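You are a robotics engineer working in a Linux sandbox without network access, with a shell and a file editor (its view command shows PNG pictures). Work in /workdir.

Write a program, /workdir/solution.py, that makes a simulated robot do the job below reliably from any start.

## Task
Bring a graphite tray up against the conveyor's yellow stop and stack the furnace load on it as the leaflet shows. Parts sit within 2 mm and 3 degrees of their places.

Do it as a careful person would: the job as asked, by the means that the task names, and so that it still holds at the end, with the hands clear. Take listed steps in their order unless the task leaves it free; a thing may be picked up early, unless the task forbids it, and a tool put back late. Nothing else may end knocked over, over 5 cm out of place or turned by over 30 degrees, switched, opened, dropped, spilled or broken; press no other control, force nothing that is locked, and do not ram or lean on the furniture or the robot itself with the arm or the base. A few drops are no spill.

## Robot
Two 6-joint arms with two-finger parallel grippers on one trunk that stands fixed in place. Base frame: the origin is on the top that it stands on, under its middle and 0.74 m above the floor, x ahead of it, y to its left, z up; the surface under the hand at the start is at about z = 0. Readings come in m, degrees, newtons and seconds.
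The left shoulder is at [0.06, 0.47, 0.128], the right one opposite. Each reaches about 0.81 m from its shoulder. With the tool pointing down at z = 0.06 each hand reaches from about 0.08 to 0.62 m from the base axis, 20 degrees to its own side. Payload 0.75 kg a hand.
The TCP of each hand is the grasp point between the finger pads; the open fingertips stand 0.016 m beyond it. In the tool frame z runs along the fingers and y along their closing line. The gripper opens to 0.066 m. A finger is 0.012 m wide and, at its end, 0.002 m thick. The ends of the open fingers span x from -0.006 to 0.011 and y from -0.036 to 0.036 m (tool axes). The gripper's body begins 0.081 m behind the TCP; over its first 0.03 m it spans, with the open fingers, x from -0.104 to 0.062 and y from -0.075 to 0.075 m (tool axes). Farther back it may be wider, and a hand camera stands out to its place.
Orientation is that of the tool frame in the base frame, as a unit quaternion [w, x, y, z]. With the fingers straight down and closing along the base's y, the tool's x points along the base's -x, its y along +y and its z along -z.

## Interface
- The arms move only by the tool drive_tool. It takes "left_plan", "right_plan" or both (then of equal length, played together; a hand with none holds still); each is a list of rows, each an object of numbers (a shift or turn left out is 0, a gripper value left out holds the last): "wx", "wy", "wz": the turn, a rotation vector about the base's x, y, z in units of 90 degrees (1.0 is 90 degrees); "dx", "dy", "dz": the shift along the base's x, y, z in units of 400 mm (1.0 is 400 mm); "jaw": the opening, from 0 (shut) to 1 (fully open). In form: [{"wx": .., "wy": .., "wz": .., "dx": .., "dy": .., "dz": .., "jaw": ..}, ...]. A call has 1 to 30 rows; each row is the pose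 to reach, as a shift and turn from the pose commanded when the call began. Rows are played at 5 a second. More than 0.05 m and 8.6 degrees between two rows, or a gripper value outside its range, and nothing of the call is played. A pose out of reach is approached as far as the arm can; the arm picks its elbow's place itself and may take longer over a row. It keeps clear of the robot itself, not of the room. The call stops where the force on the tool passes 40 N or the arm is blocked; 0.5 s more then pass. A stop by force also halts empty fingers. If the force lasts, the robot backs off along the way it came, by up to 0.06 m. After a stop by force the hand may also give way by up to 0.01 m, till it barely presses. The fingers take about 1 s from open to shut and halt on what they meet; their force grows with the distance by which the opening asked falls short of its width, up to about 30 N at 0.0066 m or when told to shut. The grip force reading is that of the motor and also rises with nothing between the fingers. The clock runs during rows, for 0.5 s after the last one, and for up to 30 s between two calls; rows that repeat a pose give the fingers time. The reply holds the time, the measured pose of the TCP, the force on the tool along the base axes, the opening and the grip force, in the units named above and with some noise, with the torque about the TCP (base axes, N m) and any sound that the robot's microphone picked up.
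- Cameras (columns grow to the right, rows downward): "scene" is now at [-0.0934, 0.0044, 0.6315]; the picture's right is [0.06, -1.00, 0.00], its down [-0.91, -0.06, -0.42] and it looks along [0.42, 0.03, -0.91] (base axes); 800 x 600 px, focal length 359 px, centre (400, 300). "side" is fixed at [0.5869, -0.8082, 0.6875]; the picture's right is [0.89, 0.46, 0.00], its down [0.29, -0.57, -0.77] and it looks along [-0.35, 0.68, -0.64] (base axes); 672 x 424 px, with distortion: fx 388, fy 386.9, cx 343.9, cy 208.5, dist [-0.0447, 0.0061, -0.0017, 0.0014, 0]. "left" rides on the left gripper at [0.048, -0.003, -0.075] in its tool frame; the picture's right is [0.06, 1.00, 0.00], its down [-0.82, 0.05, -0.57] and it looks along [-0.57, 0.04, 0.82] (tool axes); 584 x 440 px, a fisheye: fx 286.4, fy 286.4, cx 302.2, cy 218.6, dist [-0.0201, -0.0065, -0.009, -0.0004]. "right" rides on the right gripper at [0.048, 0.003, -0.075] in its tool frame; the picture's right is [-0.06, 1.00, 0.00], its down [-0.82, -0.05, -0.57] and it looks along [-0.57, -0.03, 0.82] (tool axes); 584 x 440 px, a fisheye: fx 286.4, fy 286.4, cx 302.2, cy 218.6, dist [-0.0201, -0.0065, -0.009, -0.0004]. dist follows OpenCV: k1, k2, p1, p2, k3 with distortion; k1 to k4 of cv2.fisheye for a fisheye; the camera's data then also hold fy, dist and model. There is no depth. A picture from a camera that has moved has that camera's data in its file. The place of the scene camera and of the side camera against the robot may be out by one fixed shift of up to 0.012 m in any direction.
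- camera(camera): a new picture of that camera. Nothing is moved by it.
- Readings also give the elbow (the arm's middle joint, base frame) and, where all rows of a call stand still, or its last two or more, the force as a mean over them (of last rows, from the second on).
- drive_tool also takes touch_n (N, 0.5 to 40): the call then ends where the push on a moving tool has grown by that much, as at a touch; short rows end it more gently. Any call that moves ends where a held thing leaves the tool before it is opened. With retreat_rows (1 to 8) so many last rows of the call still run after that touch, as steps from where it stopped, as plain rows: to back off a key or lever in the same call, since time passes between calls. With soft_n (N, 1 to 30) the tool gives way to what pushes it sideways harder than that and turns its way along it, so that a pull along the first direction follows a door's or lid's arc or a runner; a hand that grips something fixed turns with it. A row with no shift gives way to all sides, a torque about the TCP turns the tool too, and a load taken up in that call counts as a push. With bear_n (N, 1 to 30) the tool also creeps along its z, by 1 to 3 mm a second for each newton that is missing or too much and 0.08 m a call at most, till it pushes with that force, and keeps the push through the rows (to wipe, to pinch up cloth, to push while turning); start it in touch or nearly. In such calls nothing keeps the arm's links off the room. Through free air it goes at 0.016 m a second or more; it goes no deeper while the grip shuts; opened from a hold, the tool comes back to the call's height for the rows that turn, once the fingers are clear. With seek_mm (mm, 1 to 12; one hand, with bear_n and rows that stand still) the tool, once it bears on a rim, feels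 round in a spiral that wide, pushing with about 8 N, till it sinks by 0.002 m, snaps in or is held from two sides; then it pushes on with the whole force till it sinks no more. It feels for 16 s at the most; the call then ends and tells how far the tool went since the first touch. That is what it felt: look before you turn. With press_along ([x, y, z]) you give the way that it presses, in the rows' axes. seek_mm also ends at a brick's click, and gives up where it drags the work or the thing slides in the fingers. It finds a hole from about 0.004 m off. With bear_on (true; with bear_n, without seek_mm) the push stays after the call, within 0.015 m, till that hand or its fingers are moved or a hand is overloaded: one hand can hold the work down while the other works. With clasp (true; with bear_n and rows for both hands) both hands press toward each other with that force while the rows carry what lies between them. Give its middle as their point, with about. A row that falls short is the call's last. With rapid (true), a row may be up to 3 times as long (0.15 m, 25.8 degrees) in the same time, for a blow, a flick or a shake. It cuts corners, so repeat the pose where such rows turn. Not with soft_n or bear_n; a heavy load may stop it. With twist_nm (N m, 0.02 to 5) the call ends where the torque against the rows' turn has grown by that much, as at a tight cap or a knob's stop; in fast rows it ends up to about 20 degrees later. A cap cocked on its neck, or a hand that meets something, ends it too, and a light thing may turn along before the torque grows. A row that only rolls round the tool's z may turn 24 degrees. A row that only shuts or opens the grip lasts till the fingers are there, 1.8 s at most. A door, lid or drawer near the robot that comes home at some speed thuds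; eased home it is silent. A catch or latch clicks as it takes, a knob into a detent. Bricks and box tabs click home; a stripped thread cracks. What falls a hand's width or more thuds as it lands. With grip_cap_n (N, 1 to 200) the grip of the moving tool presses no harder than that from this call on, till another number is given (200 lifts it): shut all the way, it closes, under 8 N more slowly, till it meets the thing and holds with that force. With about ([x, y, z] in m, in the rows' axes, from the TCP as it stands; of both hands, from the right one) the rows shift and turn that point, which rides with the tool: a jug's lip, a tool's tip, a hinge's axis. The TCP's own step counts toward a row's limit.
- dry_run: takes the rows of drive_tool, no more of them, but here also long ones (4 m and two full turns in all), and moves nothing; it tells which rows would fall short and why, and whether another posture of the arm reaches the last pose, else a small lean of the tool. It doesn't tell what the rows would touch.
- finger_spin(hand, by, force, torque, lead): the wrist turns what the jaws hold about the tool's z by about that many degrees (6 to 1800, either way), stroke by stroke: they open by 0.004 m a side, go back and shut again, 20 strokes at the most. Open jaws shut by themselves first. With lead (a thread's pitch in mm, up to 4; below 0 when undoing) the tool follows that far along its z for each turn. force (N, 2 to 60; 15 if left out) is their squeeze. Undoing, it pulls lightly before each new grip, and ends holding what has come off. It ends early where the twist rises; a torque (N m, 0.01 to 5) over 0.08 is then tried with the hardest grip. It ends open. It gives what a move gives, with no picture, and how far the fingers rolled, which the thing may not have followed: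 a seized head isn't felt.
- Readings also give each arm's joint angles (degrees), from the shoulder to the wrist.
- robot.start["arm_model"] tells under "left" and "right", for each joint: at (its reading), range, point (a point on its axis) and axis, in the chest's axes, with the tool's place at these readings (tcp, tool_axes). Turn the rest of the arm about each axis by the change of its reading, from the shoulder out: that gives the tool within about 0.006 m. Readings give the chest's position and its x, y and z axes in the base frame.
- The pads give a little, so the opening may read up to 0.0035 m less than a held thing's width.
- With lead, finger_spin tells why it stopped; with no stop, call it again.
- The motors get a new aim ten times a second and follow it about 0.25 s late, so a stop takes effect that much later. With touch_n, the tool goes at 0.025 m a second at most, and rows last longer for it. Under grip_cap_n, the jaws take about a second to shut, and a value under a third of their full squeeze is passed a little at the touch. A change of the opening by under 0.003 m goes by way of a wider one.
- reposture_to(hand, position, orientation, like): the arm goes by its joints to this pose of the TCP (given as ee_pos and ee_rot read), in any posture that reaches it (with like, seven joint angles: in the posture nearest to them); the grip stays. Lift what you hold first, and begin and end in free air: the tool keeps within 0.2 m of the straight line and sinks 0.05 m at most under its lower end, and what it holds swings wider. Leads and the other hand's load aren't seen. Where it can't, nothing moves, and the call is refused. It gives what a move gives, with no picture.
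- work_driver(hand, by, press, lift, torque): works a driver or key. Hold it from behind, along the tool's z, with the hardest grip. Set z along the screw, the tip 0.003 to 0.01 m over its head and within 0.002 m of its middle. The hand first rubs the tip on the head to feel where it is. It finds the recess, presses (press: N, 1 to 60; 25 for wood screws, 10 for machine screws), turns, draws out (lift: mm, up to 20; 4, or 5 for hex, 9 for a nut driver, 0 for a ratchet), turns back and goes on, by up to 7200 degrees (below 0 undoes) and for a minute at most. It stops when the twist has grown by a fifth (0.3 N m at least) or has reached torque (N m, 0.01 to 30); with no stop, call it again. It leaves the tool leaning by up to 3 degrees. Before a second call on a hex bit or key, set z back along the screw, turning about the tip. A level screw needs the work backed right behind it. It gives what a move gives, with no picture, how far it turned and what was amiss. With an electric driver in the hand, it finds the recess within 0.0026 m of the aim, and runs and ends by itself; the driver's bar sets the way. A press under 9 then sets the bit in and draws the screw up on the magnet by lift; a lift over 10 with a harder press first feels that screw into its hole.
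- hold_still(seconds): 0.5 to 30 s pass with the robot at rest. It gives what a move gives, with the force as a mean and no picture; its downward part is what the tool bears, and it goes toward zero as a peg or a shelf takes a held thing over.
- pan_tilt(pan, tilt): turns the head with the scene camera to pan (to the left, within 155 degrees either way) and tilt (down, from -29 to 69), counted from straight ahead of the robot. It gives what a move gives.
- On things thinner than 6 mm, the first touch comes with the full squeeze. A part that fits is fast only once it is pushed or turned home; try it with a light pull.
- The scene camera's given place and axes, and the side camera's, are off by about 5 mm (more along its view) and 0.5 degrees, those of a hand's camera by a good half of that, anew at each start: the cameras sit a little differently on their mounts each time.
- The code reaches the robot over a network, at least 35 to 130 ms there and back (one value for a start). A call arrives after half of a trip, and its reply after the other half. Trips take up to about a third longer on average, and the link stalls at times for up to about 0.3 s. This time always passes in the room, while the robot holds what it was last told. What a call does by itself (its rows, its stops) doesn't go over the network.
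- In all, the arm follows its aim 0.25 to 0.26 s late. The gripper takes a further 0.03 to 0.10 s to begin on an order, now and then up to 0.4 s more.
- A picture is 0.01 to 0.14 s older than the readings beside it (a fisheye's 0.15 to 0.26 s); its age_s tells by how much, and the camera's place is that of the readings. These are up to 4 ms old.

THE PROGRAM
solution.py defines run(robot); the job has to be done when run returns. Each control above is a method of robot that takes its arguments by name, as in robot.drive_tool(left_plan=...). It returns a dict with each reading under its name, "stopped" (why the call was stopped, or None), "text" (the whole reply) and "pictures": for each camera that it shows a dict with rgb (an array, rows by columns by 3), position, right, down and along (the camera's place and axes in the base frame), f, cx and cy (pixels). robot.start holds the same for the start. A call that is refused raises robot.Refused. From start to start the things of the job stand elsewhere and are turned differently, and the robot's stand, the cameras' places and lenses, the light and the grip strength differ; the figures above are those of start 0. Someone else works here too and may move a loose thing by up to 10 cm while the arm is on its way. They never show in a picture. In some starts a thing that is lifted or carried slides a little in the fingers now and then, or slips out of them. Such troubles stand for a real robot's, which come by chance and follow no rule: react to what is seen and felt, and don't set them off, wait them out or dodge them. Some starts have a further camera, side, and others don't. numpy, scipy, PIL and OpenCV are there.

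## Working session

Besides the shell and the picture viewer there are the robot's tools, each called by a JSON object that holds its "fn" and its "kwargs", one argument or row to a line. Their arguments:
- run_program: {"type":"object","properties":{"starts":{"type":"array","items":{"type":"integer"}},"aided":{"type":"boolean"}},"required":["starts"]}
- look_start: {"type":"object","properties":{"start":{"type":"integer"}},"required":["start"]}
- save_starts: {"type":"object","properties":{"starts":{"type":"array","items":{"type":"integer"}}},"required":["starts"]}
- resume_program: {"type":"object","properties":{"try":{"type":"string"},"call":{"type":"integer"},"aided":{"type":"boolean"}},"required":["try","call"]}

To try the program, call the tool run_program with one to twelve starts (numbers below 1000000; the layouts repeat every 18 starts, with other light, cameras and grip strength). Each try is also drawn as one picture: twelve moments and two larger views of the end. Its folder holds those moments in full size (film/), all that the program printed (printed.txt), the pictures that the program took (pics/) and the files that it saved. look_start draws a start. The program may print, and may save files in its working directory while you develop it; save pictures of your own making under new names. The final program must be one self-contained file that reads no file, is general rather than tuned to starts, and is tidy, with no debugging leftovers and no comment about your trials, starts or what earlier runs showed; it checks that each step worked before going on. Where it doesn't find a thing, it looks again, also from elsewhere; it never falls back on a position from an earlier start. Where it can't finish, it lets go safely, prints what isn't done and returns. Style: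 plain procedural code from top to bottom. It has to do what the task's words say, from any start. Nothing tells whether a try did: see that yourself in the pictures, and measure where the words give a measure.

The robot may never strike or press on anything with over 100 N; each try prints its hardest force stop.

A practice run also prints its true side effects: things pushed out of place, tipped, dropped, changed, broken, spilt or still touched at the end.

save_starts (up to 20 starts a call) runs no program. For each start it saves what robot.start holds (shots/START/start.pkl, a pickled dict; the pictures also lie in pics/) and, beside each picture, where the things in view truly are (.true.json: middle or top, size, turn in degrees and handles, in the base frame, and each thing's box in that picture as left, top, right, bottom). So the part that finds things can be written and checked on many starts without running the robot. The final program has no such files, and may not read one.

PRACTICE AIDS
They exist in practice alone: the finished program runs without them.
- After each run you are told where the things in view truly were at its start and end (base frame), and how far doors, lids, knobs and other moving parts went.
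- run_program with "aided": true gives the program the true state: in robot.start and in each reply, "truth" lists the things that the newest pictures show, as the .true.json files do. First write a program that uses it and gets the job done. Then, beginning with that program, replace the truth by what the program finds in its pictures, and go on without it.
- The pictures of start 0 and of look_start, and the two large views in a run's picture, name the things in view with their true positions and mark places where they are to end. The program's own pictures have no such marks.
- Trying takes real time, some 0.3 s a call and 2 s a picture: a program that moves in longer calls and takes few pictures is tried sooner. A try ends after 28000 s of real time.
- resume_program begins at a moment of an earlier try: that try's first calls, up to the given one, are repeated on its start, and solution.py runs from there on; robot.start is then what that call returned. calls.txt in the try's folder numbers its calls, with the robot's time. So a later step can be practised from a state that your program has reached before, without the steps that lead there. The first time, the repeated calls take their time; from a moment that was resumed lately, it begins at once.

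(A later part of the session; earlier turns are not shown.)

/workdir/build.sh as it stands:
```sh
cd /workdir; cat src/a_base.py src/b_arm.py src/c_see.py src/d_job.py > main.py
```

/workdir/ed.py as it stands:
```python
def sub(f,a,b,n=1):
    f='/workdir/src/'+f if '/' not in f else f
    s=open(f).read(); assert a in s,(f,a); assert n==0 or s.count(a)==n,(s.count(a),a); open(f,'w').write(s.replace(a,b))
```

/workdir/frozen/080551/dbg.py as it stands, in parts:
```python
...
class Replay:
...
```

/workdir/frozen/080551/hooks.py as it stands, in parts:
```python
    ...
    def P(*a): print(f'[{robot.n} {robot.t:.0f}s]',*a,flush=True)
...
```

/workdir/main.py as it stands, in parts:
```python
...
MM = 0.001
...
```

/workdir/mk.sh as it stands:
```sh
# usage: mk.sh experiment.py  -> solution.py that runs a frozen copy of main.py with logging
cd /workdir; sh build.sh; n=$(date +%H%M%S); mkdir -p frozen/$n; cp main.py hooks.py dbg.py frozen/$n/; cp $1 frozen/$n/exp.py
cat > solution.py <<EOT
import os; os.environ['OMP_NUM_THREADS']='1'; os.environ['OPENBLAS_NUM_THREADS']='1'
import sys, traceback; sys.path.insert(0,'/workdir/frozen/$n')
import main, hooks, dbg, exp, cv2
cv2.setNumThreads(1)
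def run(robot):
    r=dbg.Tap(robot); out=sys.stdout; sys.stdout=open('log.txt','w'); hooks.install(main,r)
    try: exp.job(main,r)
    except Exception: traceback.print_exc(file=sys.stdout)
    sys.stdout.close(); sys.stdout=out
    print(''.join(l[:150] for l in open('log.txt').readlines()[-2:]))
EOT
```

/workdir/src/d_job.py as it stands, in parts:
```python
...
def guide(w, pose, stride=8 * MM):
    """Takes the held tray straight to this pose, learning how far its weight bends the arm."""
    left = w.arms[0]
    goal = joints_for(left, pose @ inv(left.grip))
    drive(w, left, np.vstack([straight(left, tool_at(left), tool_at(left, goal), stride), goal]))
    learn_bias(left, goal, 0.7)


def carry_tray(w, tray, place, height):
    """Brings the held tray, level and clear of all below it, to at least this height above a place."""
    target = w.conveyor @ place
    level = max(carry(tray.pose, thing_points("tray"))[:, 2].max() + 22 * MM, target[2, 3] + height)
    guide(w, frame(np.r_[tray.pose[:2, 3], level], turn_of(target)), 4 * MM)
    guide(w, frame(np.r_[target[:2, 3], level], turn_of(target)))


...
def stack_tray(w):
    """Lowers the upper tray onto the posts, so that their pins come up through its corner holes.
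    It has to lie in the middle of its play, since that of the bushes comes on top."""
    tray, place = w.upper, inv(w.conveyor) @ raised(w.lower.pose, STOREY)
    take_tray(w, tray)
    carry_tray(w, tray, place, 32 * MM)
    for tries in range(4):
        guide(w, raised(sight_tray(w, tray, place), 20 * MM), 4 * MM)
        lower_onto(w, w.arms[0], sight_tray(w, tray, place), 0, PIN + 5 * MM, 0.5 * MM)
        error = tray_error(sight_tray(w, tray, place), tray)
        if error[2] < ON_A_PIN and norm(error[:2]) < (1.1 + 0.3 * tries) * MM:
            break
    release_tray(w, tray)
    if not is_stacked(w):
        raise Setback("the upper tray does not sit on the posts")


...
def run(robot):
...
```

{"fn": "run_program", "kwargs": {
  "starts": [92,93,94,95,96,97,98,99],
  "aided": true
}}

```text
start 92: the program ran to its end; ended at 1209 s after 584 calls; force stops 0; side effects: none; picture: runs/028_start92/film.png
truly, at the start (base frame, m): pocketed graphite tray middle [0.3, 0.115, 0.06], turned -89.0 degrees; pocketed graphite tray middle [0.3, 0.398, 0.06], turned -91.0 degrees; thick iron ring middle [0.164, -0.165, 0.007], turned -174.0 degrees; flanged iron bush middle [0.571, -0.225, 0.011], turned -143.0 degrees; thick iron ring middle [0.127, -0.242, 0.007], turned -179.0 degrees; flanged iron bush middle [0.292, -0.408, 0.011], turned 163.0 degrees; thick iron ring middle [0.26, -0.287, 0.007], turned -168.0 degrees; flanged iron bush middle [0.521, -0.304, 0.011], turned 30.0 degrees; thick iron ring middle [0.387, -0.189, 0.007], turned -68.0 degrees; flanged iron bush middle [0.349, -0.49, 0.011], turned -112.0 degrees; thick iron ring middle [0.295, -0.159, 0.007], turned -37.0 degrees; flanged iron bush middle [0.548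, -0.125, 0.011], turned -28.0 degrees; thick iron ring middle [0.466, -0.341, 0.007], turned 75.0 degrees; flanged iron bush middle [0.094, -0.145, 0.011], turned 109.0 degrees; ceramic post middle [0.245, -0.129, 0.02], turned -69.0 degrees; ceramic post middle [0.392, -0.138, 0.02], turned 55.0 degrees
truly, at the end (base frame, m): pocketed graphite tray middle [0.3, 0.029, 0.06], turned -90.0 degrees; pocketed graphite tray middle [0.301, 0.029, 0.098], turned -90.0 degrees; thick iron ring middle [0.349, 0.029, 0.057], turned 164.0 degrees; flanged iron bush middle [0.253, 0.029, 0.099], turned -90.0 degrees; thick iron ring middle [0.252, -0.029, 0.057], turned -66.0 degrees; flanged iron bush middle [0.35, -0.028, 0.099], turned -161.0 degrees; flanged iron bush middle [0.35, 0.029, 0.099], turned 69.0 degrees; flanged iron bush middle [0.254, -0.03, 0.099], turned -46.0 degrees; thick iron ring middle [0.348, -0.028, 0.057], turned -55.0 degrees; flanged iron bush middle [0.253, 0.086, 0.099], turned 9.0 degrees; thick iron ring middle [0.348, 0.088, 0.057], turned 121.0 degrees; flanged iron bush middle [0.348, 0.087, 0.099], turned 131.0 degrees; ceramic post middle [0.234, -0.075, 0.07], turned -88.0 degrees; ceramic post middle [0.234, 0.133, 0.07], turned 48.0 degrees; ceramic post middle [0.366, 0.133, 0.07], turned 28.0 degrees; ceramic post middle [0.366, -0.075, 0.07], turned -97.0 degrees
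[584 1209s] travel right [ 340.1 -470.   220. ] q [ -1. -94.  96.   1.  90.  -4.] miss [-0.18 -0.59  0.1   0.37 -0.09 -0.1 ]
The load is stacked against the stop.

start 93: the program ran to its end; ended at 1194 s after 583 calls; force stops 0; side effects: none; picture: runs/028_start93/film.png
truly, at the start (base frame, m): pocketed graphite tray middle [0.3, 0.115, 0.06], turned -89.0 degrees; pocketed graphite tray middle [0.3, 0.398, 0.06], turned -91.0 degrees; thick iron ring middle [0.048, -0.081, 0.007], turned -107.0 degrees; flanged iron bush middle [0.169, 0.15, 0.011], turned 71.0 degrees; thick iron ring middle [0.177, -0.225, 0.007], turned -144.0 degrees; flanged iron bush middle [0.353, -0.226, 0.011], turned 31.0 degrees; thick iron ring middle [0.191, -0.392, 0.007], turned -3.0 degrees; flanged iron bush middle [0.61, -0.364, 0.011], turned -179.0 degrees; thick iron ring middle [0.241, -0.219, 0.007], turned -96.0 degrees; flanged iron bush middle [0.612, -0.294, 0.011], turned -81.0 degrees; thick iron ring middle [0.22, -0.157, 0.007], turned -163.0 degrees; flanged iron bush middle [0.55, -0.208, 0.011], turned -109.0 degrees; thick iron ring middle [0.265, -0.355, 0.007], turned -149.0 degrees; flanged iron bush middle [0.566, -0.153, 0.011], turned -66.0 degrees; ceramic post middle [0.372, -0.316, 0.02], turned -64.0 degrees; ceramic post middle [0.31, -0.147, 0.02], turned -92.0 degrees
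truly, at the end (base frame, m): pocketed graphite tray middle [0.3, 0.03, 0.06], turned -90.0 degrees; pocketed graphite tray middle [0.299, 0.029, 0.098], turned -90.0 degrees; thick iron ring middle [0.251, -0.03, 0.057], turned 22.0 degrees; flanged iron bush middle [0.347, 0.087, 0.099], turned 18.0 degrees; thick iron ring middle [0.348, 0.029, 0.057], turned -138.0 degrees; flanged iron bush middle [0.251, 0.029, 0.099], turned 54.0 degrees; thick iron ring middle [0.347, -0.029, 0.057], turned -71.0 degrees; flanged iron bush middle [0.347, 0.028, 0.099], turned -134.0 degrees; thick iron ring middle [0.252, 0.088, 0.057], turned -82.0 degrees; flanged iron bush middle [0.347, -0.031, 0.099], turned -21.0 degrees; thick iron ring middle [0.348, 0.088, 0.057], turned 172.0 degrees; flanged iron bush middle [0.251, 0.087, 0.099], turned -66.0 degrees; thick iron ring middle [0.252, 0.029, 0.057], turned -104.0 degrees; flanged iron bush middle [0.251, -0.03, 0.099], turned -59.0 degrees; ceramic post middle [0.366, 0.133, 0.07], turned 19.0 degrees; ceramic post middle [0.365, -0.075, 0.07], turned -115.0 degrees
[583 1194s] travel right [ 340.1 -470.1  220. ] q [ -2. -94.  96.   2.  88.   2.] miss [ 0.15 -0.39 -0.26  0.04 -0.02  0.15]
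The load is stacked against the stop.

start 94: the program ran to its end; ended at 1268 s after 589 calls; force stops 0; side effects: none; picture: runs/028_start94/film.png
truly, at the start (base frame, m): pocketed graphite tray middle [0.3, 0.165, 0.06], turned -89.0 degrees; pocketed graphite tray middle [0.3, 0.448, 0.06], turned -91.0 degrees; thick iron ring middle [0.226, -0.187, 0.007], turned 127.0 degrees; flanged iron bush middle [0.408, -0.176, 0.011], turned -10.0 degrees; thick iron ring middle [0.106, -0.076, 0.007], turned -85.0 degrees; flanged iron bush middle [0.429, -0.242, 0.011], turned 94.0 degrees; thick iron ring middle [0.109, -0.269, 0.007], turned 20.0 degrees; flanged iron bush middle [0.322, -0.391, 0.011], turned 65.0 degrees; thick iron ring middle [0.327, -0.088, 0.007], turned 112.0 degrees; flanged iron bush middle [0.484, -0.035, 0.011], turned 13.0 degrees; thick iron ring middle [0.347, -0.21, 0.007], turned -175.0 degrees; flanged iron bush middle [0.324, -0.445, 0.011], turned -178.0 degrees; thick iron ring middle [0.283, -0.158, 0.007], turned 35.0 degrees; flanged iron bush middle [0.479, -0.098, 0.011], turned -55.0 degrees; ceramic post middle [0.478, -0.409, 0.02], turned 112.0 degrees; ceramic post middle [0.164, 0.018, 0.02], turned -38.0 degrees
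truly, at the end (base frame, m): pocketed graphite tray middle [0.301, 0.079, 0.06], turned -90.0 degrees; pocketed graphite tray middle [0.301, 0.08, 0.098], turned -90.0 degrees; thick iron ring middle [0.252, 0.138, 0.057], turned 150.0 degrees; flanged iron bush middle [0.348, 0.138, 0.099], turned 59.0 degrees; thick iron ring middle [0.348, 0.138, 0.057], turned -26.0 degrees; flanged iron bush middle [0.252, 0.08, 0.099], turned 140.0 degrees; thick iron ring middle [0.252, 0.02, 0.057], turned 20.0 degrees; flanged iron bush middle [0.35, 0.022, 0.099], turned 109.0 degrees; thick iron ring middle [0.349, 0.021, 0.057], turned 89.0 degrees; flanged iron bush middle [0.252, 0.022, 0.099], turned 28.0 degrees; thick iron ring middle [0.252, 0.08, 0.057], turned -150.0 degrees; flanged iron bush middle [0.252, 0.139, 0.099], turned -95.0 degrees; thick iron ring middle [0.349, 0.08, 0.057], turned 42.0 degrees; flanged iron bush middle [0.348, 0.08, 0.099], turned -33.0 degrees; ceramic post middle [0.235, 0.183, 0.07], turned -158.0 degrees; ceramic post middle [0.367, 0.183, 0.07], turned -75.0 degrees
[589 1268s] travel right [ 340. -470.  220.] q [  2. -93.  96.  -2.  89.   7.] miss [ 0.02 -0.63 -0.01 -0.06  0.06  0.19]
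The load is stacked against the stop.

start 95: the program ran to its end; ended at 1304 s after 657 calls; force stops 0; side effects: none; picture: runs/028_start95/film.png
truly, at the start (base frame, m): pocketed graphite tray middle [0.3, 0.065, 0.06], turned -89.0 degrees; pocketed graphite tray middle [0.3, 0.348, 0.06], turned -91.0 degrees; thick iron ring middle [0.135, -0.171, 0.007], turned -69.0 degrees; flanged iron bush middle [0.414, -0.27, 0.011], turned 44.0 degrees; thick iron ring middle [0.168, -0.284, 0.007], turned -144.0 degrees; flanged iron bush middle [0.551, -0.516, 0.011], turned 25.0 degrees; thick iron ring middle [0.133, -0.347, 0.007], turned -61.0 degrees; flanged iron bush middle [0.438, -0.382, 0.011], turned 80.0 degrees; thick iron ring middle [0.259, -0.202, 0.007], turned -161.0 degrees; flanged iron bush middle [0.433, 0.05, 0.011], turned 90.0 degrees; thick iron ring middle [0.302, -0.267, 0.007], turned 154.0 degrees; flanged iron bush middle [0.1, -0.049, 0.011], turned 160.0 degrees; thick iron ring middle [0.298, -0.388, 0.007], turned 29.0 degrees; flanged iron bush middle [0.202, -0.355, 0.011], turned 108.0 degrees; ceramic post middle [0.233, -0.536, 0.02], turned -36.0 degrees; ceramic post middle [0.309, -0.471, 0.02], turned -60.0 degrees
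truly, at the end (base frame, m): pocketed graphite tray middle [0.3, -0.02, 0.06], turned -90.0 degrees; pocketed graphite tray middle [0.299, -0.02, 0.098], turned -90.0 degrees; thick iron ring middle [0.348, 0.038, 0.057], turned -74.0 degrees; flanged iron bush middle [0.347, -0.02, 0.099], turned 66.0 degrees; thick iron ring middle [0.252, -0.021, 0.057], turned -136.0 degrees; flanged iron bush middle [0.346, -0.078, 0.099], turned 89.0 degrees; thick iron ring middle [0.253, -0.078, 0.057], turned -67.0 degrees; flanged iron bush middle [0.25, -0.02, 0.099], turned 133.0 degrees; flanged iron bush middle [0.346, 0.039, 0.099], turned 19.0 degrees; thick iron ring middle [0.347, -0.021, 0.057], turned 170.0 degrees; flanged iron bush middle [0.25, 0.039, 0.099], turned 139.0 degrees; thick iron ring middle [0.252, 0.038, 0.057], turned 82.0 degrees; flanged iron bush middle [0.251, -0.078, 0.099], turned 136.0 degrees; ceramic post middle [0.233, -0.124, 0.07], turned 63.0 degrees; ceramic post middle [0.365, -0.125, 0.07], turned 7.0 degrees; ceramic post middle [0.366, 0.083, 0.07], turned -174.0 degrees
[657 1304s] travel right [ 339.9 -469.9  220. ] q [ -1. -92.  94.   4.  88.  -3.] miss [ 0.28 -0.57  0.51 -0.04 -0.4   0.67]
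The load is stacked against the stop.

start 96: the program ran to its end; ended at 1261 s after 604 calls; force stops 0; side effects: none; picture: runs/028_start96/film.png
truly, at the start (base frame, m): pocketed graphite tray middle [0.3, 0.165, 0.06], turned -89.0 degrees; pocketed graphite tray middle [0.3, 0.448, 0.06], turned -91.0 degrees; thick iron ring middle [0.164, -0.14, 0.007], turned 0.0 degrees; flanged iron bush middle [0.113, -0.024, 0.011], turned -4.0 degrees; thick iron ring middle [0.257, -0.268, 0.007], turned 164.0 degrees; flanged iron bush middle [0.361, -0.222, 0.011], turned 177.0 degrees; thick iron ring middle [0.115, -0.191, 0.007], turned -107.0 degrees; flanged iron bush middle [0.33, -0.275, 0.011], turned 175.0 degrees; thick iron ring middle [0.161, -0.063, 0.007], turned 177.0 degrees; flanged iron bush middle [0.045, -0.112, 0.011], turned -19.0 degrees; thick iron ring middle [0.329, -0.087, 0.007], turned -149.0 degrees; flanged iron bush middle [0.388, -0.128, 0.011], turned 84.0 degrees; thick iron ring middle [0.359, -0.398, 0.007], turned 113.0 degrees; flanged iron bush middle [0.495, -0.123, 0.011], turned 45.0 degrees; ceramic post middle [0.069, -0.204, 0.02], turned 75.0 degrees; ceramic post middle [0.046, -0.298, 0.02], turned -39.0 degrees
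truly, at the end (base frame, m): pocketed graphite tray middle [0.3, 0.079, 0.06], turned -90.0 degrees; pocketed graphite tray middle [0.301, 0.078, 0.098], turned -90.0 degrees; thick iron ring middle [0.252, 0.138, 0.057], turned 31.0 degrees; flanged iron bush middle [0.348, 0.138, 0.099], turned -24.0 degrees; thick iron ring middle [0.253, 0.08, 0.057], turned -172.0 degrees; flanged iron bush middle [0.35, 0.021, 0.099], turned -162.0 degrees; thick iron ring middle [0.348, 0.021, 0.057], turned -106.0 degrees; flanged iron bush middle [0.252, 0.077, 0.099], turned -147.0 degrees; thick iron ring middle [0.348, 0.138, 0.057], turned -99.0 degrees; flanged iron bush middle [0.253, 0.137, 0.099], turned -29.0 degrees; thick iron ring middle [0.253, 0.021, 0.057], turned -159.0 degrees; flanged iron bush middle [0.35, 0.079, 0.099], turned 96.0 degrees; thick iron ring middle [0.349, 0.079, 0.057], turned 167.0 degrees; flanged iron bush middle [0.254, 0.02, 0.099], turned 53.0 degrees; ceramic post middle [0.367, 0.183, 0.07], turned 120.0 degrees; ceramic post middle [0.234, -0.025, 0.07], turned -68.0 degrees
[604 1261s] travel right [ 340.  -469.9  220. ] q [ -0. -95.  97.  -1.  89.  -4.] miss [-0.08 -0.66 -0.01  0.02  0.04 -0.1 ]
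The load is stacked against the stop.

start 97: the program ran to its end; ended at 1162 s after 579 calls; force stops 0; side effects: none; picture: runs/028_start97/film.png
truly, at the start (base frame, m): pocketed graphite tray middle [0.3, 0.115, 0.06], turned -89.0 degrees; pocketed graphite tray middle [0.3, 0.398, 0.06], turned -91.0 degrees; thick iron ring middle [0.076, -0.187, 0.007], turned -10.0 degrees; flanged iron bush middle [0.577, -0.309, 0.011], turned 161.0 degrees; thick iron ring middle [0.151, -0.224, 0.007], turned 161.0 degrees; flanged iron bush middle [0.178, -0.157, 0.011], turned -132.0 degrees; thick iron ring middle [0.047, -0.323, 0.007], turned -81.0 degrees; flanged iron bush middle [0.489, -0.444, 0.011], turned -147.0 degrees; thick iron ring middle [0.214, -0.232, 0.007], turned 144.0 degrees; flanged iron bush middle [0.239, -0.327, 0.011], turned -125.0 degrees; thick iron ring middle [0.411, -0.261, 0.007], turned 172.0 degrees; flanged iron bush middle [0.529, -0.179, 0.011], turned 40.0 degrees; thick iron ring middle [0.157, -0.371, 0.007], turned 103.0 degrees; flanged iron bush middle [0.496, -0.337, 0.011], turned -114.0 degrees; ceramic post middle [0.532, -0.101, 0.02], turned 149.0 degrees; ceramic post middle [0.369, -0.146, 0.02], turned 104.0 degrees
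truly, at the end (base frame, m): pocketed graphite tray middle [0.301, 0.03, 0.06], turned -90.0 degrees; pocketed graphite tray middle [0.3, 0.029, 0.098], turned -91.0 degrees; thick iron ring middle [0.253, 0.088, 0.057], turned -29.0 degrees; flanged iron bush middle [0.252, 0.087, 0.099], turned -141.0 degrees; thick iron ring middle [0.253, 0.03, 0.057], turned 161.0 degrees; flanged iron bush middle [0.35, 0.087, 0.099], turned -141.0 degrees; thick iron ring middle [0.348, -0.029, 0.057], turned -29.0 degrees; flanged iron bush middle [0.348, -0.028, 0.099], turned -86.0 degrees; thick iron ring middle [0.348, 0.029, 0.057], turned 143.0 degrees; flanged iron bush middle [0.252, -0.029, 0.099], turned -114.0 degrees; thick iron ring middle [0.349, 0.087, 0.057], turned -158.0 degrees; flanged iron bush middle [0.253, 0.029, 0.099], turned 83.0 degrees; flanged iron bush middle [0.348, 0.028, 0.099], turned -76.0 degrees; ceramic post middle [0.235, 0.133, 0.07], turned 179.0 degrees; ceramic post middle [0.234, -0.074, 0.07], turned 92.0 degrees; ceramic post middle [0.367, 0.133, 0.07], turned -149.0 degrees
[579 1162s] travel right [ 340.2 -470.1  220. ] q [  1. -94.  97.  -3.  87.   4.] miss [ 0.02 -0.42  0.06 -0.03  0.1   0.21]
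The load is stacked against the stop.

start 98: the program ran to its end; ended at 1203 s after 585 calls; force stops 0; side effects: none; picture: runs/028_start98/film.png
truly, at the start (base frame, m): pocketed graphite tray middle [0.3, 0.115, 0.06], turned -89.0 degrees; pocketed graphite tray middle [0.3, 0.398, 0.06], turned -91.0 degrees; thick iron ring middle [0.075, -0.13, 0.007], turned -125.0 degrees; flanged iron bush middle [0.568, -0.284, 0.011], turned 148.0 degrees; thick iron ring middle [0.159, -0.261, 0.007], turned 2.0 degrees; flanged iron bush middle [0.596, -0.219, 0.011], turned -123.0 degrees; thick iron ring middle [0.065, -0.256, 0.007], turned -102.0 degrees; flanged iron bush middle [0.468, -0.322, 0.011], turned 17.0 degrees; thick iron ring middle [0.279, -0.152, 0.007], turned 43.0 degrees; flanged iron bush middle [0.354, -0.172, 0.011], turned -53.0 degrees; thick iron ring middle [0.315, -0.255, 0.007], turned 65.0 degrees; flanged iron bush middle [0.231, -0.241, 0.011], turned 113.0 degrees; thick iron ring middle [0.315, -0.35, 0.007], turned 13.0 degrees; flanged iron bush middle [0.213, -0.431, 0.011], turned 96.0 degrees; ceramic post middle [0.186, -0.171, 0.02], turned -133.0 degrees; ceramic post middle [0.574, -0.164, 0.02], turned 59.0 degrees
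truly, at the end (base frame, m): pocketed graphite tray middle [0.3, 0.03, 0.06], turned -90.0 degrees; pocketed graphite tray middle [0.3, 0.03, 0.098], turned -90.0 degrees; thick iron ring middle [0.348, 0.088, 0.057], turned -97.0 degrees; flanged iron bush middle [0.252, 0.089, 0.099], turned -159.0 degrees; thick iron ring middle [0.347, -0.029, 0.057], turned -5.0 degrees; flanged iron bush middle [0.251, -0.028, 0.099], turned -85.0 degrees; thick iron ring middle [0.252, -0.029, 0.057], turned -125.0 degrees; flanged iron bush middle [0.349, 0.031, 0.099], turned 59.0 degrees; thick iron ring middle [0.252, 0.029, 0.057], turned 21.0 degrees; flanged iron bush middle [0.348, 0.089, 0.099], turned -38.0 degrees; thick iron ring middle [0.252, 0.088, 0.057], turned 82.0 degrees; flanged iron bush middle [0.251, 0.029, 0.099], turned 136.0 degrees; thick iron ring middle [0.348, 0.03, 0.057], turned 43.0 degrees; flanged iron bush middle [0.348, -0.027, 0.099], turned 35.0 degrees; ceramic post middle [0.366, 0.133, 0.07], turned -65.0 degrees; ceramic post middle [0.233, -0.074, 0.07], turned 125.0 degrees
[585 1202s] travel right [ 339.9 -470.   220. ] q [ -1. -94.  96.   0.  87.  -4.] miss [-0.11 -0.4   0.06  0.32  0.05 -0.28]
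The load is stacked against the stop.

start 99: the program ran to its end; ended at 1454 s after 712 calls; force stops 0; side effects: none; picture: runs/028_start99/film.png
truly, at the start (base frame, m): pocketed graphite tray middle [0.3, 0.115, 0.06], turned -89.0 degrees; pocketed graphite tray middle [0.3, 0.398, 0.06], turned -91.0 degrees; thick iron ring middle [0.183, -0.169, 0.007], turned -61.0 degrees; flanged iron bush middle [0.482, -0.263, 0.011], turned 53.0 degrees; thick iron ring middle [0.219, -0.26, 0.007], turned -54.0 degrees; flanged iron bush middle [0.172, 0.052, 0.011], turned 2.0 degrees; thick iron ring middle [0.128, -0.274, 0.007], turned -75.0 degrees; flanged iron bush middle [0.125, -0.089, 0.011], turned 154.0 degrees; thick iron ring middle [0.326, -0.164, 0.007], turned -3.0 degrees; flanged iron bush middle [0.507, -0.119, 0.011], turned -123.0 degrees; thick iron ring middle [0.326, -0.225, 0.007], turned -143.0 degrees; flanged iron bush middle [0.302, -0.435, 0.011], turned 177.0 degrees; thick iron ring middle [0.412, -0.292, 0.007], turned -156.0 degrees; flanged iron bush middle [0.022, -0.329, 0.011], turned -140.0 degrees; ceramic post middle [0.172, -0.371, 0.02], turned 124.0 degrees; ceramic post middle [0.452, -0.43, 0.02], turned 116.0 degrees
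truly, at the end (base frame, m): pocketed graphite tray middle [0.3, 0.03, 0.06], turned -90.0 degrees; pocketed graphite tray middle [0.3, 0.029, 0.098], turned -90.0 degrees; thick iron ring middle [0.253, 0.03, 0.057], turned -53.0 degrees; flanged iron bush middle [0.349, 0.029, 0.099], turned 95.0 degrees; thick iron ring middle [0.349, -0.03, 0.057], turned -47.0 degrees; flanged iron bush middle [0.252, 0.088, 0.099], turned -73.0 degrees; thick iron ring middle [0.252, -0.03, 0.057], turned -81.0 degrees; flanged iron bush middle [0.348, 0.087, 0.099], turned -164.0 degrees; thick iron ring middle [0.349, 0.088, 0.057], turned 14.0 degrees; flanged iron bush middle [0.349, -0.029, 0.099], turned -116.0 degrees; thick iron ring middle [0.253, 0.088, 0.057], turned -120.0 degrees; flanged iron bush middle [0.252, 0.029, 0.099], turned -114.0 degrees; thick iron ring middle [0.348, 0.028, 0.057], turned -136.0 degrees; flanged iron bush middle [0.253, -0.03, 0.099], turned 95.0 degrees; ceramic post middle [0.234, -0.075, 0.07], turned 156.0 degrees; ceramic post middle [0.366, -0.075, 0.07], turned -167.0 degrees
[712 1454s] travel right [ 339.9 -469.9  220. ] q [ -1. -94.  97.  -0.  90.  -2.] miss [-0.15 -0.59  0.03  0.28 -0.01 -0.17]
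The load is stacked against the stop.
```

```bash
cd /workdir; grep -H "STACK ERROR" runs/028_start*/log.txt | cut -c6-90; grep -H "DROP\|Setback\|ASIDE" runs/028_start*/log.txt | cut -c6-130; grep -H "PICK.*lean \([89][0-9]\|1[0-9][0-9]\)" runs/028_start*/log.txt | cut -c6-150; python tmp/chk.py runs/028_start* | cut -c1-150
```

```text
028_start92/log.txt:[422 885s] STACK ERROR [0.48 0.22 1.85]
028_start92/log.txt:[428 894s] STACK ERROR [0.32 0.31 3.46]
028_start92/log.txt:[435 906s] STACK ERROR [1.18 0.97 4.19]
028_start93/log.txt:[421 877s] STACK ERROR [0.35 0.65 2.  ]
028_start93/log.txt:[428 888s] STACK ERROR [1.18 0.87 2.56]
028_start93/log.txt:[435 900s] STACK ERROR [0.98 0.86 2.36]
028_start94/log.txt:[382 806s] STACK ERROR [0.12 0.38 1.24]
028_start94/log.txt:[389 818s] STACK ERROR [0.75 0.2  2.06]
028_start94/log.txt:[397 833s] STACK ERROR [1.31 0.46 3.3 ]
028_start95/log.txt:[491 981s] STACK ERROR [0.3  0.15 1.69]
028_start95/log.txt:[499 995s] STACK ERROR [0.07 0.18 1.92]
028_start95/log.txt:[505 1004s] STACK ERROR [0.69 0.06 0.72]
028_start96/log.txt:[436 922s] STACK ERROR [0.27 0.17 1.72]
028_start96/log.txt:[443 934s] STACK ERROR [1.76 0.41 0.99]
028_start96/log.txt:[451 948s] STACK ERROR [2.9  1.19 1.34]
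028_start96/log.txt:[459 963s] STACK ERROR [2.22 2.02 4.26]
028_start97/log.txt:[409 820s] STACK ERROR [0.41 0.18 0.5 ]
028_start97/log.txt:[417 835s] STACK ERROR [0.38 0.49 1.59]
028_start97/log.txt:[426 852s] STACK ERROR [0.8  0.65 1.1 ]
028_start98/log.txt:[363 735s] STACK ERROR [0.7  0.64 0.8 ]
028_start98/log.txt:[372 752s] STACK ERROR [0.52 0.26 1.99]
028_start98/log.txt:[381 768s] STACK ERROR [0.17 0.26 1.25]
028_start99/log.txt:[384 794s] STACK ERROR [0.83 0.42 2.12]
028_start99/log.txt:[391 805s] STACK ERROR [1.3  0.85 3.04]
028_start99/log.txt:[398 816s] STACK ERROR [1.05 1.34 5.33]
028_start99/log.txt:[405 828s] STACK ERROR [1.47 0.88 7.06]
028_start99/log.txt:[468 958s] STACK ERROR [0.51 0.35 1.83]
028_start92/log.txt:Setback: the right arm was stopped (stopped in row 5 (right hand): the held thing left the tool; the comm
028_start92/log.txt:Setback: the right arm was stopped (stopped in row 13 (right hand): the held thing left the tool; the com
028_start92/log.txt:Setback: the ring has been moved.
028_start92/log.txt:Setback: the ring is no longer where it was.
028_start92/log.txt:Setback: the ring is no longer where it was.
028_start92/log.txt:[294 616s] ASIDE
028_start93/log.txt:Setback: the right arm was stopped (stopped in row 5 (right hand): the held thing left the tool; the comm
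028_start93/log.txt:[292 616s] ASIDE
028_start94/log.txt:[271 566s] ASIDE
028_start94/log.txt:[420 886s] ASIDE
028_start94/log.txt:[464 988s] ASIDE
028_start95/log.txt:[62 149s] ASIDE
028_start95/log.txt:Setback: the right arm was stopped (stopped in row 16 (right hand): the held thing left the tool; the com
028_start95/log.txt:[183 383s] ASIDE
028_start95/log.txt:Setback: the right arm was stopped (stopped in row 12 (right hand): the held thing left the tool; the com
028_start95/log.txt:Setback: the left arm was stopped (stopped in row 11 (left hand): the held thing left the tool; the comma
028_start96/log.txt:[271 570s] ASIDE
028_start96/log.txt:Setback: the tray cannot be made out.
028_start96/log.txt:[336 706s] ASIDE
028_start97/log.txt:Setback: the right arm was stopped (stopped in row 12 (right hand): the held thing left the tool; the com
028_start97/log.txt:[287 570s] ASIDE
028_start98/log.txt:[237 476s] ASIDE
028_start98/log.txt:Setback: the right arm was stopped (stopped in row 13 (right hand): the held thing left the tool; the com
028_start98/log.txt:Setback: the bush has been moved.
028_start98/log.txt:[554 1143s] ASIDE
028_start99/log.txt:Setback: the tray cannot be made out.
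028_start99/log.txt:[312 638s] ASIDE
028_start99/log.txt:Setback: the upper tray does not sit on the posts.
028_start99/log.txt:Setback: the right arm was stopped (stopped in row 12 (right hand): the held thing left the tool; the com
028_start99/log.txt:Setback: the bush has slipped out of the left hand.
028_start99/log.txt:Setback: the bush has slipped out of the left hand.
028_start99/log.txt:[683 1399s] ASIDE
028_start92/log.txt:[226 460s] PICK right ring(466,-76,15 lean 88 to 91) None
028_start92/log.txt:[235 480s] PICK left ring(468,-77,16 lean 80 to 91) None
028_start92/log.txt:[243 507s] PICK left ring(478,-69,13 lean 84 to 96) None
028_start98/log.txt:[525 1065s] PICK right bush(406,-257,13 lean 109 to -55) ([404, -258, 12], 108, -157.0)
028_start98/log.txt:[534 1088s] PICK right bush(406,-256,15 lean 110 to -54) ([404, -258, 12], 108, -157.0)
028_start92 lower [0. 0.] ring [0.17 0.33] post [0. 0.] upper [1. 0.] bush [ 0.33 -0.17] bushL [ 1.33 -0.17] max 2.2 [('ring', 180, [0.252, -0.029, 0.
028_start93 lower [0. 1.] ring [-0.33 -0.83] post [-0.5 -1. ] upper [-1. -1.] bush [ 0.   -0.67] bushL [-1.   -1.67] max 3.2 ['post unseen', 'post uns
028_start94 lower [1. 0.] ring [-0.67  0.5 ] post [0. 0.] upper [0. 1.] bush [-0.67  0.17] bushL [-0.67  1.17] max 2.2 ['post unseen', 'post unseen']
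028_start95 lower [0. 1.] ring [-0.17 -0.5 ] post [-1.  -0.5] upper [-1.  0.] bush [-0.67  0.33] bushL [-1.67  0.33] max 2.2 ['post unseen', 'post uns
028_start96 lower [0. 0.] ring [0.5 0.5] post [0.5 0. ] upper [ 1. -1.] bush [0.17 0.67] bushL [ 1.17 -0.33] max 2.2 ['post unseen', 'post unseen']
028_start97 lower [1. 1.] ring [-0.33 -0.67] post [-0.33 -0.67] upper [-1. -1.] bush [0.5 0. ] bushL [-0.5 -1. ] max 2.2 ['post unseen']
028_start98 lower [0. 1.] ring [-0.17 -0.5 ] post [-0.5 -0.5] upper [0. 0.] bush [-0.17  0.5 ] bushL [-0.17  0.5 ] max 1.4 ['post unseen', 'post unsee
028_start99 lower [0. 1.] ring [ 0.67 -1.  ] post [ 0. -1.] upper [ 0. -1.] bush [0.5 0. ] bushL [ 0.5 -1. ] max 2.2 ['post unseen', 'post unseen']
ring [-0.04 -0.27] [0.68 0.86]
post [-0.22 -0.44] [0.53 0.5 ]
upper [-0.12 -0.38] [0.78 0.7 ]
bush [0.  0.1] [0.79 0.77]
bushL [-0.12 -0.27] [1.18 1.09]
```

```bash
cd /workdir; for s in 99 96; do awk '/STACK_TRAY/{p=1} p{print} p&&/TRAY SET/{exit}' runs/028_start$s/log.txt | grep -v "guided\|settle\|travel\|descen" | tail -34 | sed 's/\[[0-9]* [0-9]*s\]//; s/tool \[[^]]*\]//; s/photo right//' | cut -c1-170; done
```

```text
 SIGHT [-0.13  1.5  25.87] [0.58 0.24 0.45]  F [-5.1, 7.7, -6.9] ([300, 30, 123], 0, -90.0)
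  True off [-0.6  1.5  2.1] [0.97 0.76 0.86] [112  76 272] {0: (([  1.81, 122.05, 109.37]), ([-0.07, -0.06,  0.14]))}
 SIGHT [ 1.32  0.14 19.23] [-0.09 -0.07  0.3 ]  F [-1.3, 2.3, -3.8] ([301, 29, 116], 0, -90.0)
 LOWERED tray [ 0.14 -0.5   0.92] lean [-0.47  0.52] tool 10 F [-2.3, 5.0, 2.9]
  True off [-0.4  1.   2.8] [0.94 0.75 0.89] [172  76 293] {0: (([  0.18, 122.01,  91.28]), ([0.27, 0.45, 0.13]))}
 SIGHT [-0.3   0.08  1.15] [0.25 0.45 0.29]  F [-2.3, 5.0, 2.9] ([300, 29, 98], 0, -90.0)
 STACK ERROR [0.83 0.42 2.12]
  True off [-0.1  0.9  2.7] [0.94 0.75 0.89] [173  76 293] {0: (([  0.27, 121.97,  91.42]), ([0.35, 0.53, 0.15]))}
 SIGHT [-0.21  0.04  1.28] [0.33 0.52 0.31]  F [-2.3, 5.0, 2.9] ([300, 29, 98], 0, -90.0)
  True off [-0.1  1.   2.4] [0.91 0.75 0.89] [138  76 278] {0: (([ -1.33, 122.75, 100.29]), ([ 1.27,  0.71, -0.13]))}
 SIGHT [-1.82  0.82 10.16] [1.25 0.71 0.03]  F [1.2, -2.1, -8.5] ([298, 29, 107], 1, -90.0)
 LOWERED tray [ 0.49 -0.08  1.04] lean [-0.35  0.9 ] tool 11 F [0.9, 0.9, 6.7]
  True off [0.  0.7 2.7] [0.9  0.75 0.89] [173  76 292] {0: (([  0.52, 121.97,  91.51]), ([0.53, 0.64, 0.53]))}
 SIGHT [0.04 0.05 1.37] [0.51 0.64 0.69]  F [0.9, 0.9, 6.7] ([300, 29, 98], 0, -90.0)
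 STACK ERROR [1.3  0.85 3.04]
  True off [0.3 0.6 2.5] [0.9  0.75 0.88] [173  76 292] {0: (([  0.61, 121.92,  91.65]), ([0.62, 0.73, 0.55]))}
 SIGHT [ 0.13 -0.01  1.52] [0.6  0.73 0.71]  F [0.9, 0.9, 6.7] ([300, 29, 98], 0, -90.0)
  True off [0.7 1.5 2.1] [0.87 0.75 0.87] [141  76 276] {0: (([ -0.95, 123.1 , 101.44]), ([ 0.51,  0.4 , -0.12]))}
 SIGHT [-1.44  1.18 11.3 ] [0.49 0.4  0.04]  F [1.6, -3.4, -8.1] ([299, 29, 109], 1, -91.0)
 LOWERED tray [-0.23 -0.81  1.95] lean [-0.44  0.88] tool 11 F [-2.9, 6.5, 2.8]
  True off [0.8 1.1 3. ] [0.91 0.76 0.88] [173  76 293] {0: (([  1.  , 120.94,  92.95]), ([1.11, 0.47, 0.13]))}
 SIGHT [ 0.52 -0.98  2.81] [1.09 0.47 0.29]  F [-2.9, 6.5, 2.8] ([300, 27, 100], 1, -90.0)
 STACK ERROR [1.05 1.34 5.33]
  True off [0.7 1.1 3.1] [0.91 0.76 0.88] [173  76 293] {0: (([  0.96, 120.9 ,  93.02]), ([1.14, 0.46, 0.13]))}
 SIGHT [ 0.48 -1.02  2.88] [1.12 0.45 0.29]  F [-2.9, 6.5, 2.8] ([300, 27, 100], 1, -90.0)
  True off [0.9 2.2 2.2] [0.79 0.75 0.88] [140  76 276] {0: (([ -0.96, 123.4 , 101.11]), ([0.52, 0.78, 0.58]))}
 SIGHT [-1.45  1.48 10.98] [0.5  0.78 0.74]  F [1.1, -4.1, -7.9] ([300, 29, 110], 1, -90.0)
 LOWERED tray [-0.38 -0.87  1.89] lean [-0.98  0.53] tool 12 F [-2.1, 3.4, 3.9]
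  True off [1.  1.8 3.7] [0.94 0.76 0.87] [172  76 292] {0: (([  1.46, 121.36,  93.33]), ([ 1.53,  0.98, -0.42]))}
 SIGHT [ 0.98 -0.57  3.2 ] [ 1.51  0.97 -0.25]  F [-2.1, 3.4, 3.9] ([300, 28, 101], 2, -91.0)
 STACK ERROR [1.47 0.88 7.06]
  True off [0.5 1.8 3.7] [0.96 0.76 0.87] [171  76 292] {0: (([  1.99, 121.38,  93.14]), ([ 1.05,  1.45, -0.54]))}
 photo left True off [ 1.4  0.7 -1.1] [0.   0.77 0.81] [  0  77 222] {0: (([  1.7 , 121.36,  93.48]), ([ 1.3 ,  1.09, -0.59]))}
 TRAY SET [  1.73 121.38  93.47] [ 1.28  1.11 -0.6 ] ([301, 28, 101], 1, -91.0)
 SIGHT [-1.02  1.79 26.68] [0.62 0.39 0.08]  F [-5.0, 5.6, -7.5] ([299, 81, 124], 1, -90.0)
  True off [-0.4  1.1  3.4] [0.96 0.79 0.89] [109  76 267] {0: (([  2.16, 121.81, 109.86]), ([-0.14,  0.42, -0.2 ]))}
 SIGHT [ 1.83 -0.47 19.71] [-0.13  0.36 -0.28]  F [0.5, -0.4, -2.2] ([302, 78, 117], 0, -90.0)
 LOWERED tray [0.22 0.06 0.45] lean [-0.08  0.63] tool 11 F [-3.1, 6.0, 2.3]
  True off [-0.3  0.8  4. ] [0.86 0.79 0.92] [167  76 284] {0: (([  0.47, 122.38,  91.16]), ([0.11, 0.47, 0.15]))}
 SIGHT [0.16 0.1  1.01] [0.13 0.42 0.06]  F [-3.1, 6.0, 2.3] ([300, 79, 98], 0, -90.0)
 STACK ERROR [0.27 0.17 1.72]
  True off [0.  0.4 3.9] [0.88 0.8  0.92 0.48] [167  76 285  19] {0: (([  0.47, 122.25,  91.62]), ([0.28, 0.59, 0.21]))}
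 SIGHT [ 0.16 -0.02  1.46] [0.3  0.53 0.12]  F [-3.1, 6.0, 2.3] ([300, 79, 98], 0, -90.0)
  True off [0.3 1.3 3.1] [0.86 0.8  0.91] [134  76 272] {0: (([ -1.76, 122.31, 101.77]), ([0.57, 1.21, 0.56]))}
 SIGHT [-2.08  0.03 11.61] [0.59 1.15 0.47]  F [1.5, -1.6, -9.0] ([299, 78, 109], 1, -90.0)
 LOWERED tray [ 0.48 -0.3  -0.13] lean [-0.57  0.75] tool 11 F [-1.0, 2.2, 5.1]
  True off [0.4 1.1 4.1] [0.88 0.8  0.91] [167  76 285] {0: (([  2.02, 121.9 ,  90.38]), ([-0.05,  0.66,  0.06]))}
 SIGHT [ 1.71 -0.38  0.22] [-0.03  0.61 -0.02]  F [-1.0, 2.2, 5.1] ([301, 78, 98], 0, -90.0)
 STACK ERROR [1.76 0.41 0.99]
  True off [-0.1  1.1  4.3] [0.89 0.8  0.9 ] [167  76 285] {0: (([  1.88, 121.82,  90.4 ]), ([-0.11,  0.5 ,  0.01]))}
 SIGHT [ 1.57 -0.45  0.25] [-0.09  0.45 -0.08]  F [-1.0, 2.2, 5.1] ([301, 78, 98], 0, -90.0)
  True off [-0.1  2.2  3.2] [0.78 0.8  0.92] [134  76 270] {0: (([ -2.57, 122.91, 102.75]), ([0.48, 0.88, 0.58]))}
 SIGHT [-2.89  0.64 12.59] [0.49 0.83 0.49]  F [2.0, -0.4, -9.0] ([298, 79, 112], 1, -90.0)
 LOWERED tray [ 0.19 -0.02 -1.37] lean [-0.53  0.31] tool 11 F [-1.0, 0.9, -0.4]
  True off [0.3 1.3 5. ] [0.85 0.8  0.91] [167  76 286] {0: (([  2.4 , 121.61,  91.18]), ([-0.16,  0.01, -0.35]))}
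 SIGHT [ 2.09 -0.67  1.02] [-0.14 -0.05 -0.44]  F [-1.0, 0.9, -0.4] ([301, 78, 99], 1, -90.0)
 STACK ERROR [2.9  1.19 1.34]
  True off [-0.1  1.2  5. ] [0.84 0.81 0.91] [166  76 287] {0: (([  2.21, 121.58,  91.14]), ([-0.17, -0.02, -0.34]))}
 SIGHT [ 1.9  -0.7   0.98] [-0.16 -0.07 -0.43]  F [-1.0, 0.9, -0.4] ([301, 78, 98], 1, -90.0)
  True off [-1.2  2.6  2.1] [0.78 0.8  0.91] [135  76 270] {0: (([ -2.76, 123.83, 101.54]), ([0.4 , 0.6 , 0.35]))}
 SIGHT [-3.08  1.55 11.39] [0.41 0.54 0.27]  F [1.6, -1.3, -9.8] ([299, 79, 112], 1, -90.0)
 LOWERED tray [-0.13 -1.09  3.32] lean [-0.38  0.62] tool 11 F [-4.4, 7.6, 6.6]
  True off [-0.2  1.3  5. ] [0.88 0.8  0.89] [167  76 288] {0: (([  2.28, 120.43,  92.33]), ([ 0.9 ,  0.43, -0.05]))}
 SIGHT [ 1.96 -1.85  2.18] [ 0.91  0.38 -0.14]  F [-4.4, 7.6, 6.6] ([302, 77, 100], 1, -90.0)
 STACK ERROR [2.22 2.02 4.26]
  True off [-0.5  1.1  5.2] [0.91 0.8 ] [165  76] {}
 photo left True off [-0.6  1.8 -1. ] [0.78 0.76 0.87] [ 86  77 201] {0: (([ -0.34, 124.28,  89.8 ]), ([0.79, 0.14, 0.71]))}
 TRAY SET [ -0.33 124.27  89.79] [0.79 0.14 0.71] ([301, 78, 98], 0, -90.0)
```

```bash
cd /workdir; cat replay.py dbg.py exp5.py exp6.py | cut -c1-200; ls frozen | tail -3; for s in 92 93 94 95 96 97 98 99; do grep -h "STACK_TRAY" runs/028_start$s/log.txt | head -1; done; sed -n 1,5p runs/028_start99/calls.txt; wc -l runs/028_start99/calls.txt
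```

```text
import os; os.environ['OMP_NUM_THREADS']='1'; os.environ['OPENBLAS_NUM_THREADS']='1'
import sys, importlib; sys.path.insert(0,'/workdir')
import main, hooks, dbg
r=dbg.Replay(sys.argv[1]); hooks.install(main,r)
try: importlib.import_module(sys.argv[2]).job(main,r)
except dbg.End as e: print('END',e)
"""Development wrapper: records replies so that a run can be replayed offline."""
import pickle, time, sys, os, traceback, numpy as np, cv2
class Tap:
    def __init__(s, robot):
        s._r=robot; s.start=robot.start; s.Refused=robot.Refused; s.n=0; s.t=0; s.f=open('calls.pkl','wb'); s._put('start',{},robot.start); s.truth=robot.start.get('truth')
    def _put(s,name,kw,r):
        r=dict(r)
        if r.get('pictures'): r['pictures']={k:{**p,'rgb':cv2.imencode('.png',np.asarray(p['rgb']))[1]} for k,p in r['pictures'].items()}
        pickle.dump((name,kw,r),s.f); s.f.flush()
    def __getattr__(s,name):
        def call(**kw):
            r=getattr(s._r,name)(**kw); s.n+=1; s.t=r.get('t',s.t); s.truth=r.get('truth',s.truth); s._put(name,kw,r); return r
        return call
def calls(folder):
    f=open(folder+'/calls.pkl','rb')
    while True:
        try: name,kw,r=pickle.load(f)
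        except Exception: return
        if r.get('pictures'): r['pictures']={k:{**p,'rgb':cv2.imdecode(p['rgb'],1)} for k,p in r['pictures'].items()}
        yield name,kw,r
class End(BaseException): pass
class Replay:
    class Refused(Exception): pass
    def __init__(s,folder):
        s.it=calls(folder); s.start=next(s.it)[2]; s.n=0; s.t=0; s.truth=s.start.get('truth')
    def __getattr__(s,name):
        def call(**kw):
            try: n,k,r=next(s.it)
            except StopIteration: raise End('end')
            if n!=name: raise End(f'diverged at {s.n}: {name} vs {n}')
            s.n+=1; s.t=r.get('t',s.t); s.truth=r.get('truth',s.truth); return r
        return call
import numpy as np,pickle
def job(M,robot):
    w=M.new_world(robot); rng=np.random.default_rng(1); out=[]; DEG=M.DEG
    for arm in w.arms: M.park(w,arm)
    pts=M.hand_points(0.04)
    for arm,centre,count in ((w.arms[1],w.arms[1].shoulder,420),(w.arms[1],np.zeros(3),160),(w.arms[0],np.zeros(3),160)):
        n=0
        while n<count:
            a,r=rng.uniform(-100,130)*DEG,rng.uniform(0.06,0.26)
            p=np.r_[centre[:2]+r*np.array([np.cos(a),np.sin(a)]),rng.choice([0,0,0.05])]
            pose=M.frame(p)@M.gripping('bush',rng.uniform(0,360)*DEG,rng.uniform(-20,30)*DEG,rng.choice([-10,0,10])*DEG)
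            q=M.joints_for(arm,pose); q2=M.joints_for(arm,M.backed_off(pose))
            if np.isinf(M.strain(arm,q)) or np.isinf(M.strain(arm,q2)): continue
            c=M.clearance(pose,pts,w.fixtures)
            if not -0.003<c<0.05 and not (c>0 and q[2]>148*DEG): continue
            q1=M.lifted_to(arm,q2,0.2,0.32)
            path=np.vstack([np.linspace(arm.joints,q1,9)[1:],np.linspace(q1,q2,4)[1:],[(q+q2)/2,q]])
            rows=[]
            for P in M.chain(arm,path)[-1]:
                v=np.r_[(P[:3,3]-arm.aim[:3,3])/0.4,M.turn_of(P@M.inv(arm.aim))/(90*DEG)]
                rows.append(dict(zip(("dx","dy","dz","wx","wy","wz"),v.tolist())))
            try: t=robot.dry_run(**{arm.name+'_plan':rows})['text']
            except robot.Refused as e: t='REFUSED '+str(e)
            out.append((arm.index,pose,q,c,t)); n+=1
    pickle.dump(out,open('dry.pkl','wb')); print('done',len(out))
import numpy as np
def job(M,robot):
    w=M.new_world(robot)
    M.attempt(w,M.get_bearings); M.attempt(w,M.survey); M.attempt(w,M.make_room)
    lo=M.lower_onto
    for dx in (2.2,-2.2):
        M.lower_onto=lambda w,arm,target,*a: lo(w,arm,M.frame((dx*M.MM,0,0))@target,*a)
        M.attempt(w,M.take_tray,w.lower); M.attempt(w,M.set_on_belt,w.lower); M.attempt(w,M.square_up)
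    M.clear_hands(w)
223802
231251
232418
[401 840s] STACK_TRAY
[400 832s] STACK_TRAY
[357 747s] STACK_TRAY
[412 817s] STACK_TRAY
[411 860s] STACK_TRAY
[387 772s] STACK_TRAY
[342 690s] STACK_TRAY
[362 746s] STACK_TRAY
1 1.0 s reposture_to
2 6.0 s drive_tool
3 6.8 s reposture_to
4 9.2 s drive_tool
5 9.3 s camera
712 runs/028_start99/calls.txt
```

```bash
cd /workdir; cat > tmp/e17.py <<'E'
import sys; sys.path.insert(0,'/workdir')
from ed import sub
sub('src/d_job.py','''    carry_tray(w, tray, place, 32 * MM)
    for tries in range(4):
        guide(''','''    for tries in range(4):
        carry_tray(w, tray, place, 32 * MM)
        guide(''')
E
python tmp/e17.py; sh build.sh
cat > exp9.py <<'E'
"""Resumes a recorded run at STACK_TRAY and repeats the lowering (practice only)."""
import numpy as np, sys, glob, dbg
class Done(BaseException): pass
def job(M,robot):
    t=robot.start['t']; best=None
    for f in glob.glob('/workdir/runs/028_start*/log.txt'):
        l=[x for x in open(f) if 'STACK_TRAY' in x][0]; n=int(l[1:].split()[0]); tt=float(l.split()[1][:-2])
        if best is None or abs(tt-t)<best[0]: best=abs(tt-t),f[:-8],n
    print(best); rec=dbg.Replay(best[1]); N=best[2]
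    class H:
        start=rec.start; Refused=robot.Refused
        def __getattr__(s,name): return getattr(rec if rec.n<N else robot,name)
    ote=M.tray_error; n=[3]
    def te(target,tray):
        e=ote(target,tray)
        if sys._getframe(1).f_code.co_name=='stack_tray':
            M.P('STACK ERROR',e*1e3)
            if n[0]: n[0]-=1; return e+(0.003,0,0)
        return e
    M.tray_error=te
    ost=M.stack_tray
    def st(w):
        try: ost(w)
        except M.Setback as e: print(e)
        raise Done
    M.stack_tray=st
    try: M.run(H())
    except Done: print('done')
E
sh mk.sh exp9.py
```

```text
(no output)
```

{"fn": "resume_program", "kwargs": {
  "try": "028_start99",
  "call": 362,
  "aided": true
}}

```text
start 99: the program ran to its end; ended at 871 s after 53 calls; force stops 0; side effects: none; picture: runs/029_start99/film.png
truly, at the start (base frame, m): pocketed graphite tray middle [0.3, 0.115, 0.06], turned -89.0 degrees; pocketed graphite tray middle [0.3, 0.398, 0.06], turned -91.0 degrees; thick iron ring middle [0.183, -0.169, 0.007], turned -61.0 degrees; flanged iron bush middle [0.482, -0.263, 0.011], turned 53.0 degrees; thick iron ring middle [0.219, -0.26, 0.007], turned -54.0 degrees; flanged iron bush middle [0.172, 0.052, 0.011], turned 2.0 degrees; thick iron ring middle [0.128, -0.274, 0.007], turned -75.0 degrees; flanged iron bush middle [0.125, -0.089, 0.011], turned 154.0 degrees; thick iron ring middle [0.326, -0.164, 0.007], turned -3.0 degrees; flanged iron bush middle [0.507, -0.119, 0.011], turned -123.0 degrees; thick iron ring middle [0.326, -0.225, 0.007], turned -143.0 degrees; flanged iron bush middle [0.302, -0.435, 0.011], turned 177.0 degrees; thick iron ring middle [0.412, -0.292, 0.007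], turned -156.0 degrees; flanged iron bush middle [0.022, -0.329, 0.011], turned -140.0 degrees; ceramic post middle [0.172, -0.371, 0.02], turned 124.0 degrees; ceramic post middle [0.452, -0.43, 0.02], turned 116.0 degrees
truly, at the end (base frame, m): pocketed graphite tray middle [0.301, 0.03, 0.06], turned -90.0 degrees; pocketed graphite tray middle [0.299, 0.029, 0.098], turned -90.0 degrees; thick iron ring middle [0.253, 0.029, 0.057], turned -53.0 degrees; flanged iron bush middle [0.482, -0.263, 0.011], turned 53.0 degrees; thick iron ring middle [0.349, -0.029, 0.057], turned -47.0 degrees; flanged iron bush middle [0.172, 0.052, 0.011], turned 2.0 degrees; thick iron ring middle [0.252, -0.03, 0.057], turned -82.0 degrees; flanged iron bush middle [0.125, -0.089, 0.011], turned 154.0 degrees; thick iron ring middle [0.349, 0.087, 0.057], turned 13.0 degrees; flanged iron bush middle [0.507, -0.119, 0.011], turned -123.0 degrees; thick iron ring middle [0.253, 0.088, 0.057], turned -119.0 degrees; flanged iron bush middle [0.302, -0.435, 0.011], turned 177.0 degrees; thick iron ring middle [0.348, 0.027, 0.059], turned -126.0 degrees; flanged iron bush middle [0.022, -0.329, 0.011], turned -140.0 degrees; ceramic post middle [0.234, -0.075, 0.07], turned 155.0 degrees; ceramic post middle [0.366, -0.075, 0.07], turned -167.0 degrees
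[53 871s] TRAY SET [ -0.96 122.46  90.36] [0.07 0.56 0.3 ] ([299, 29, 98], 0, -90.0)
done
```

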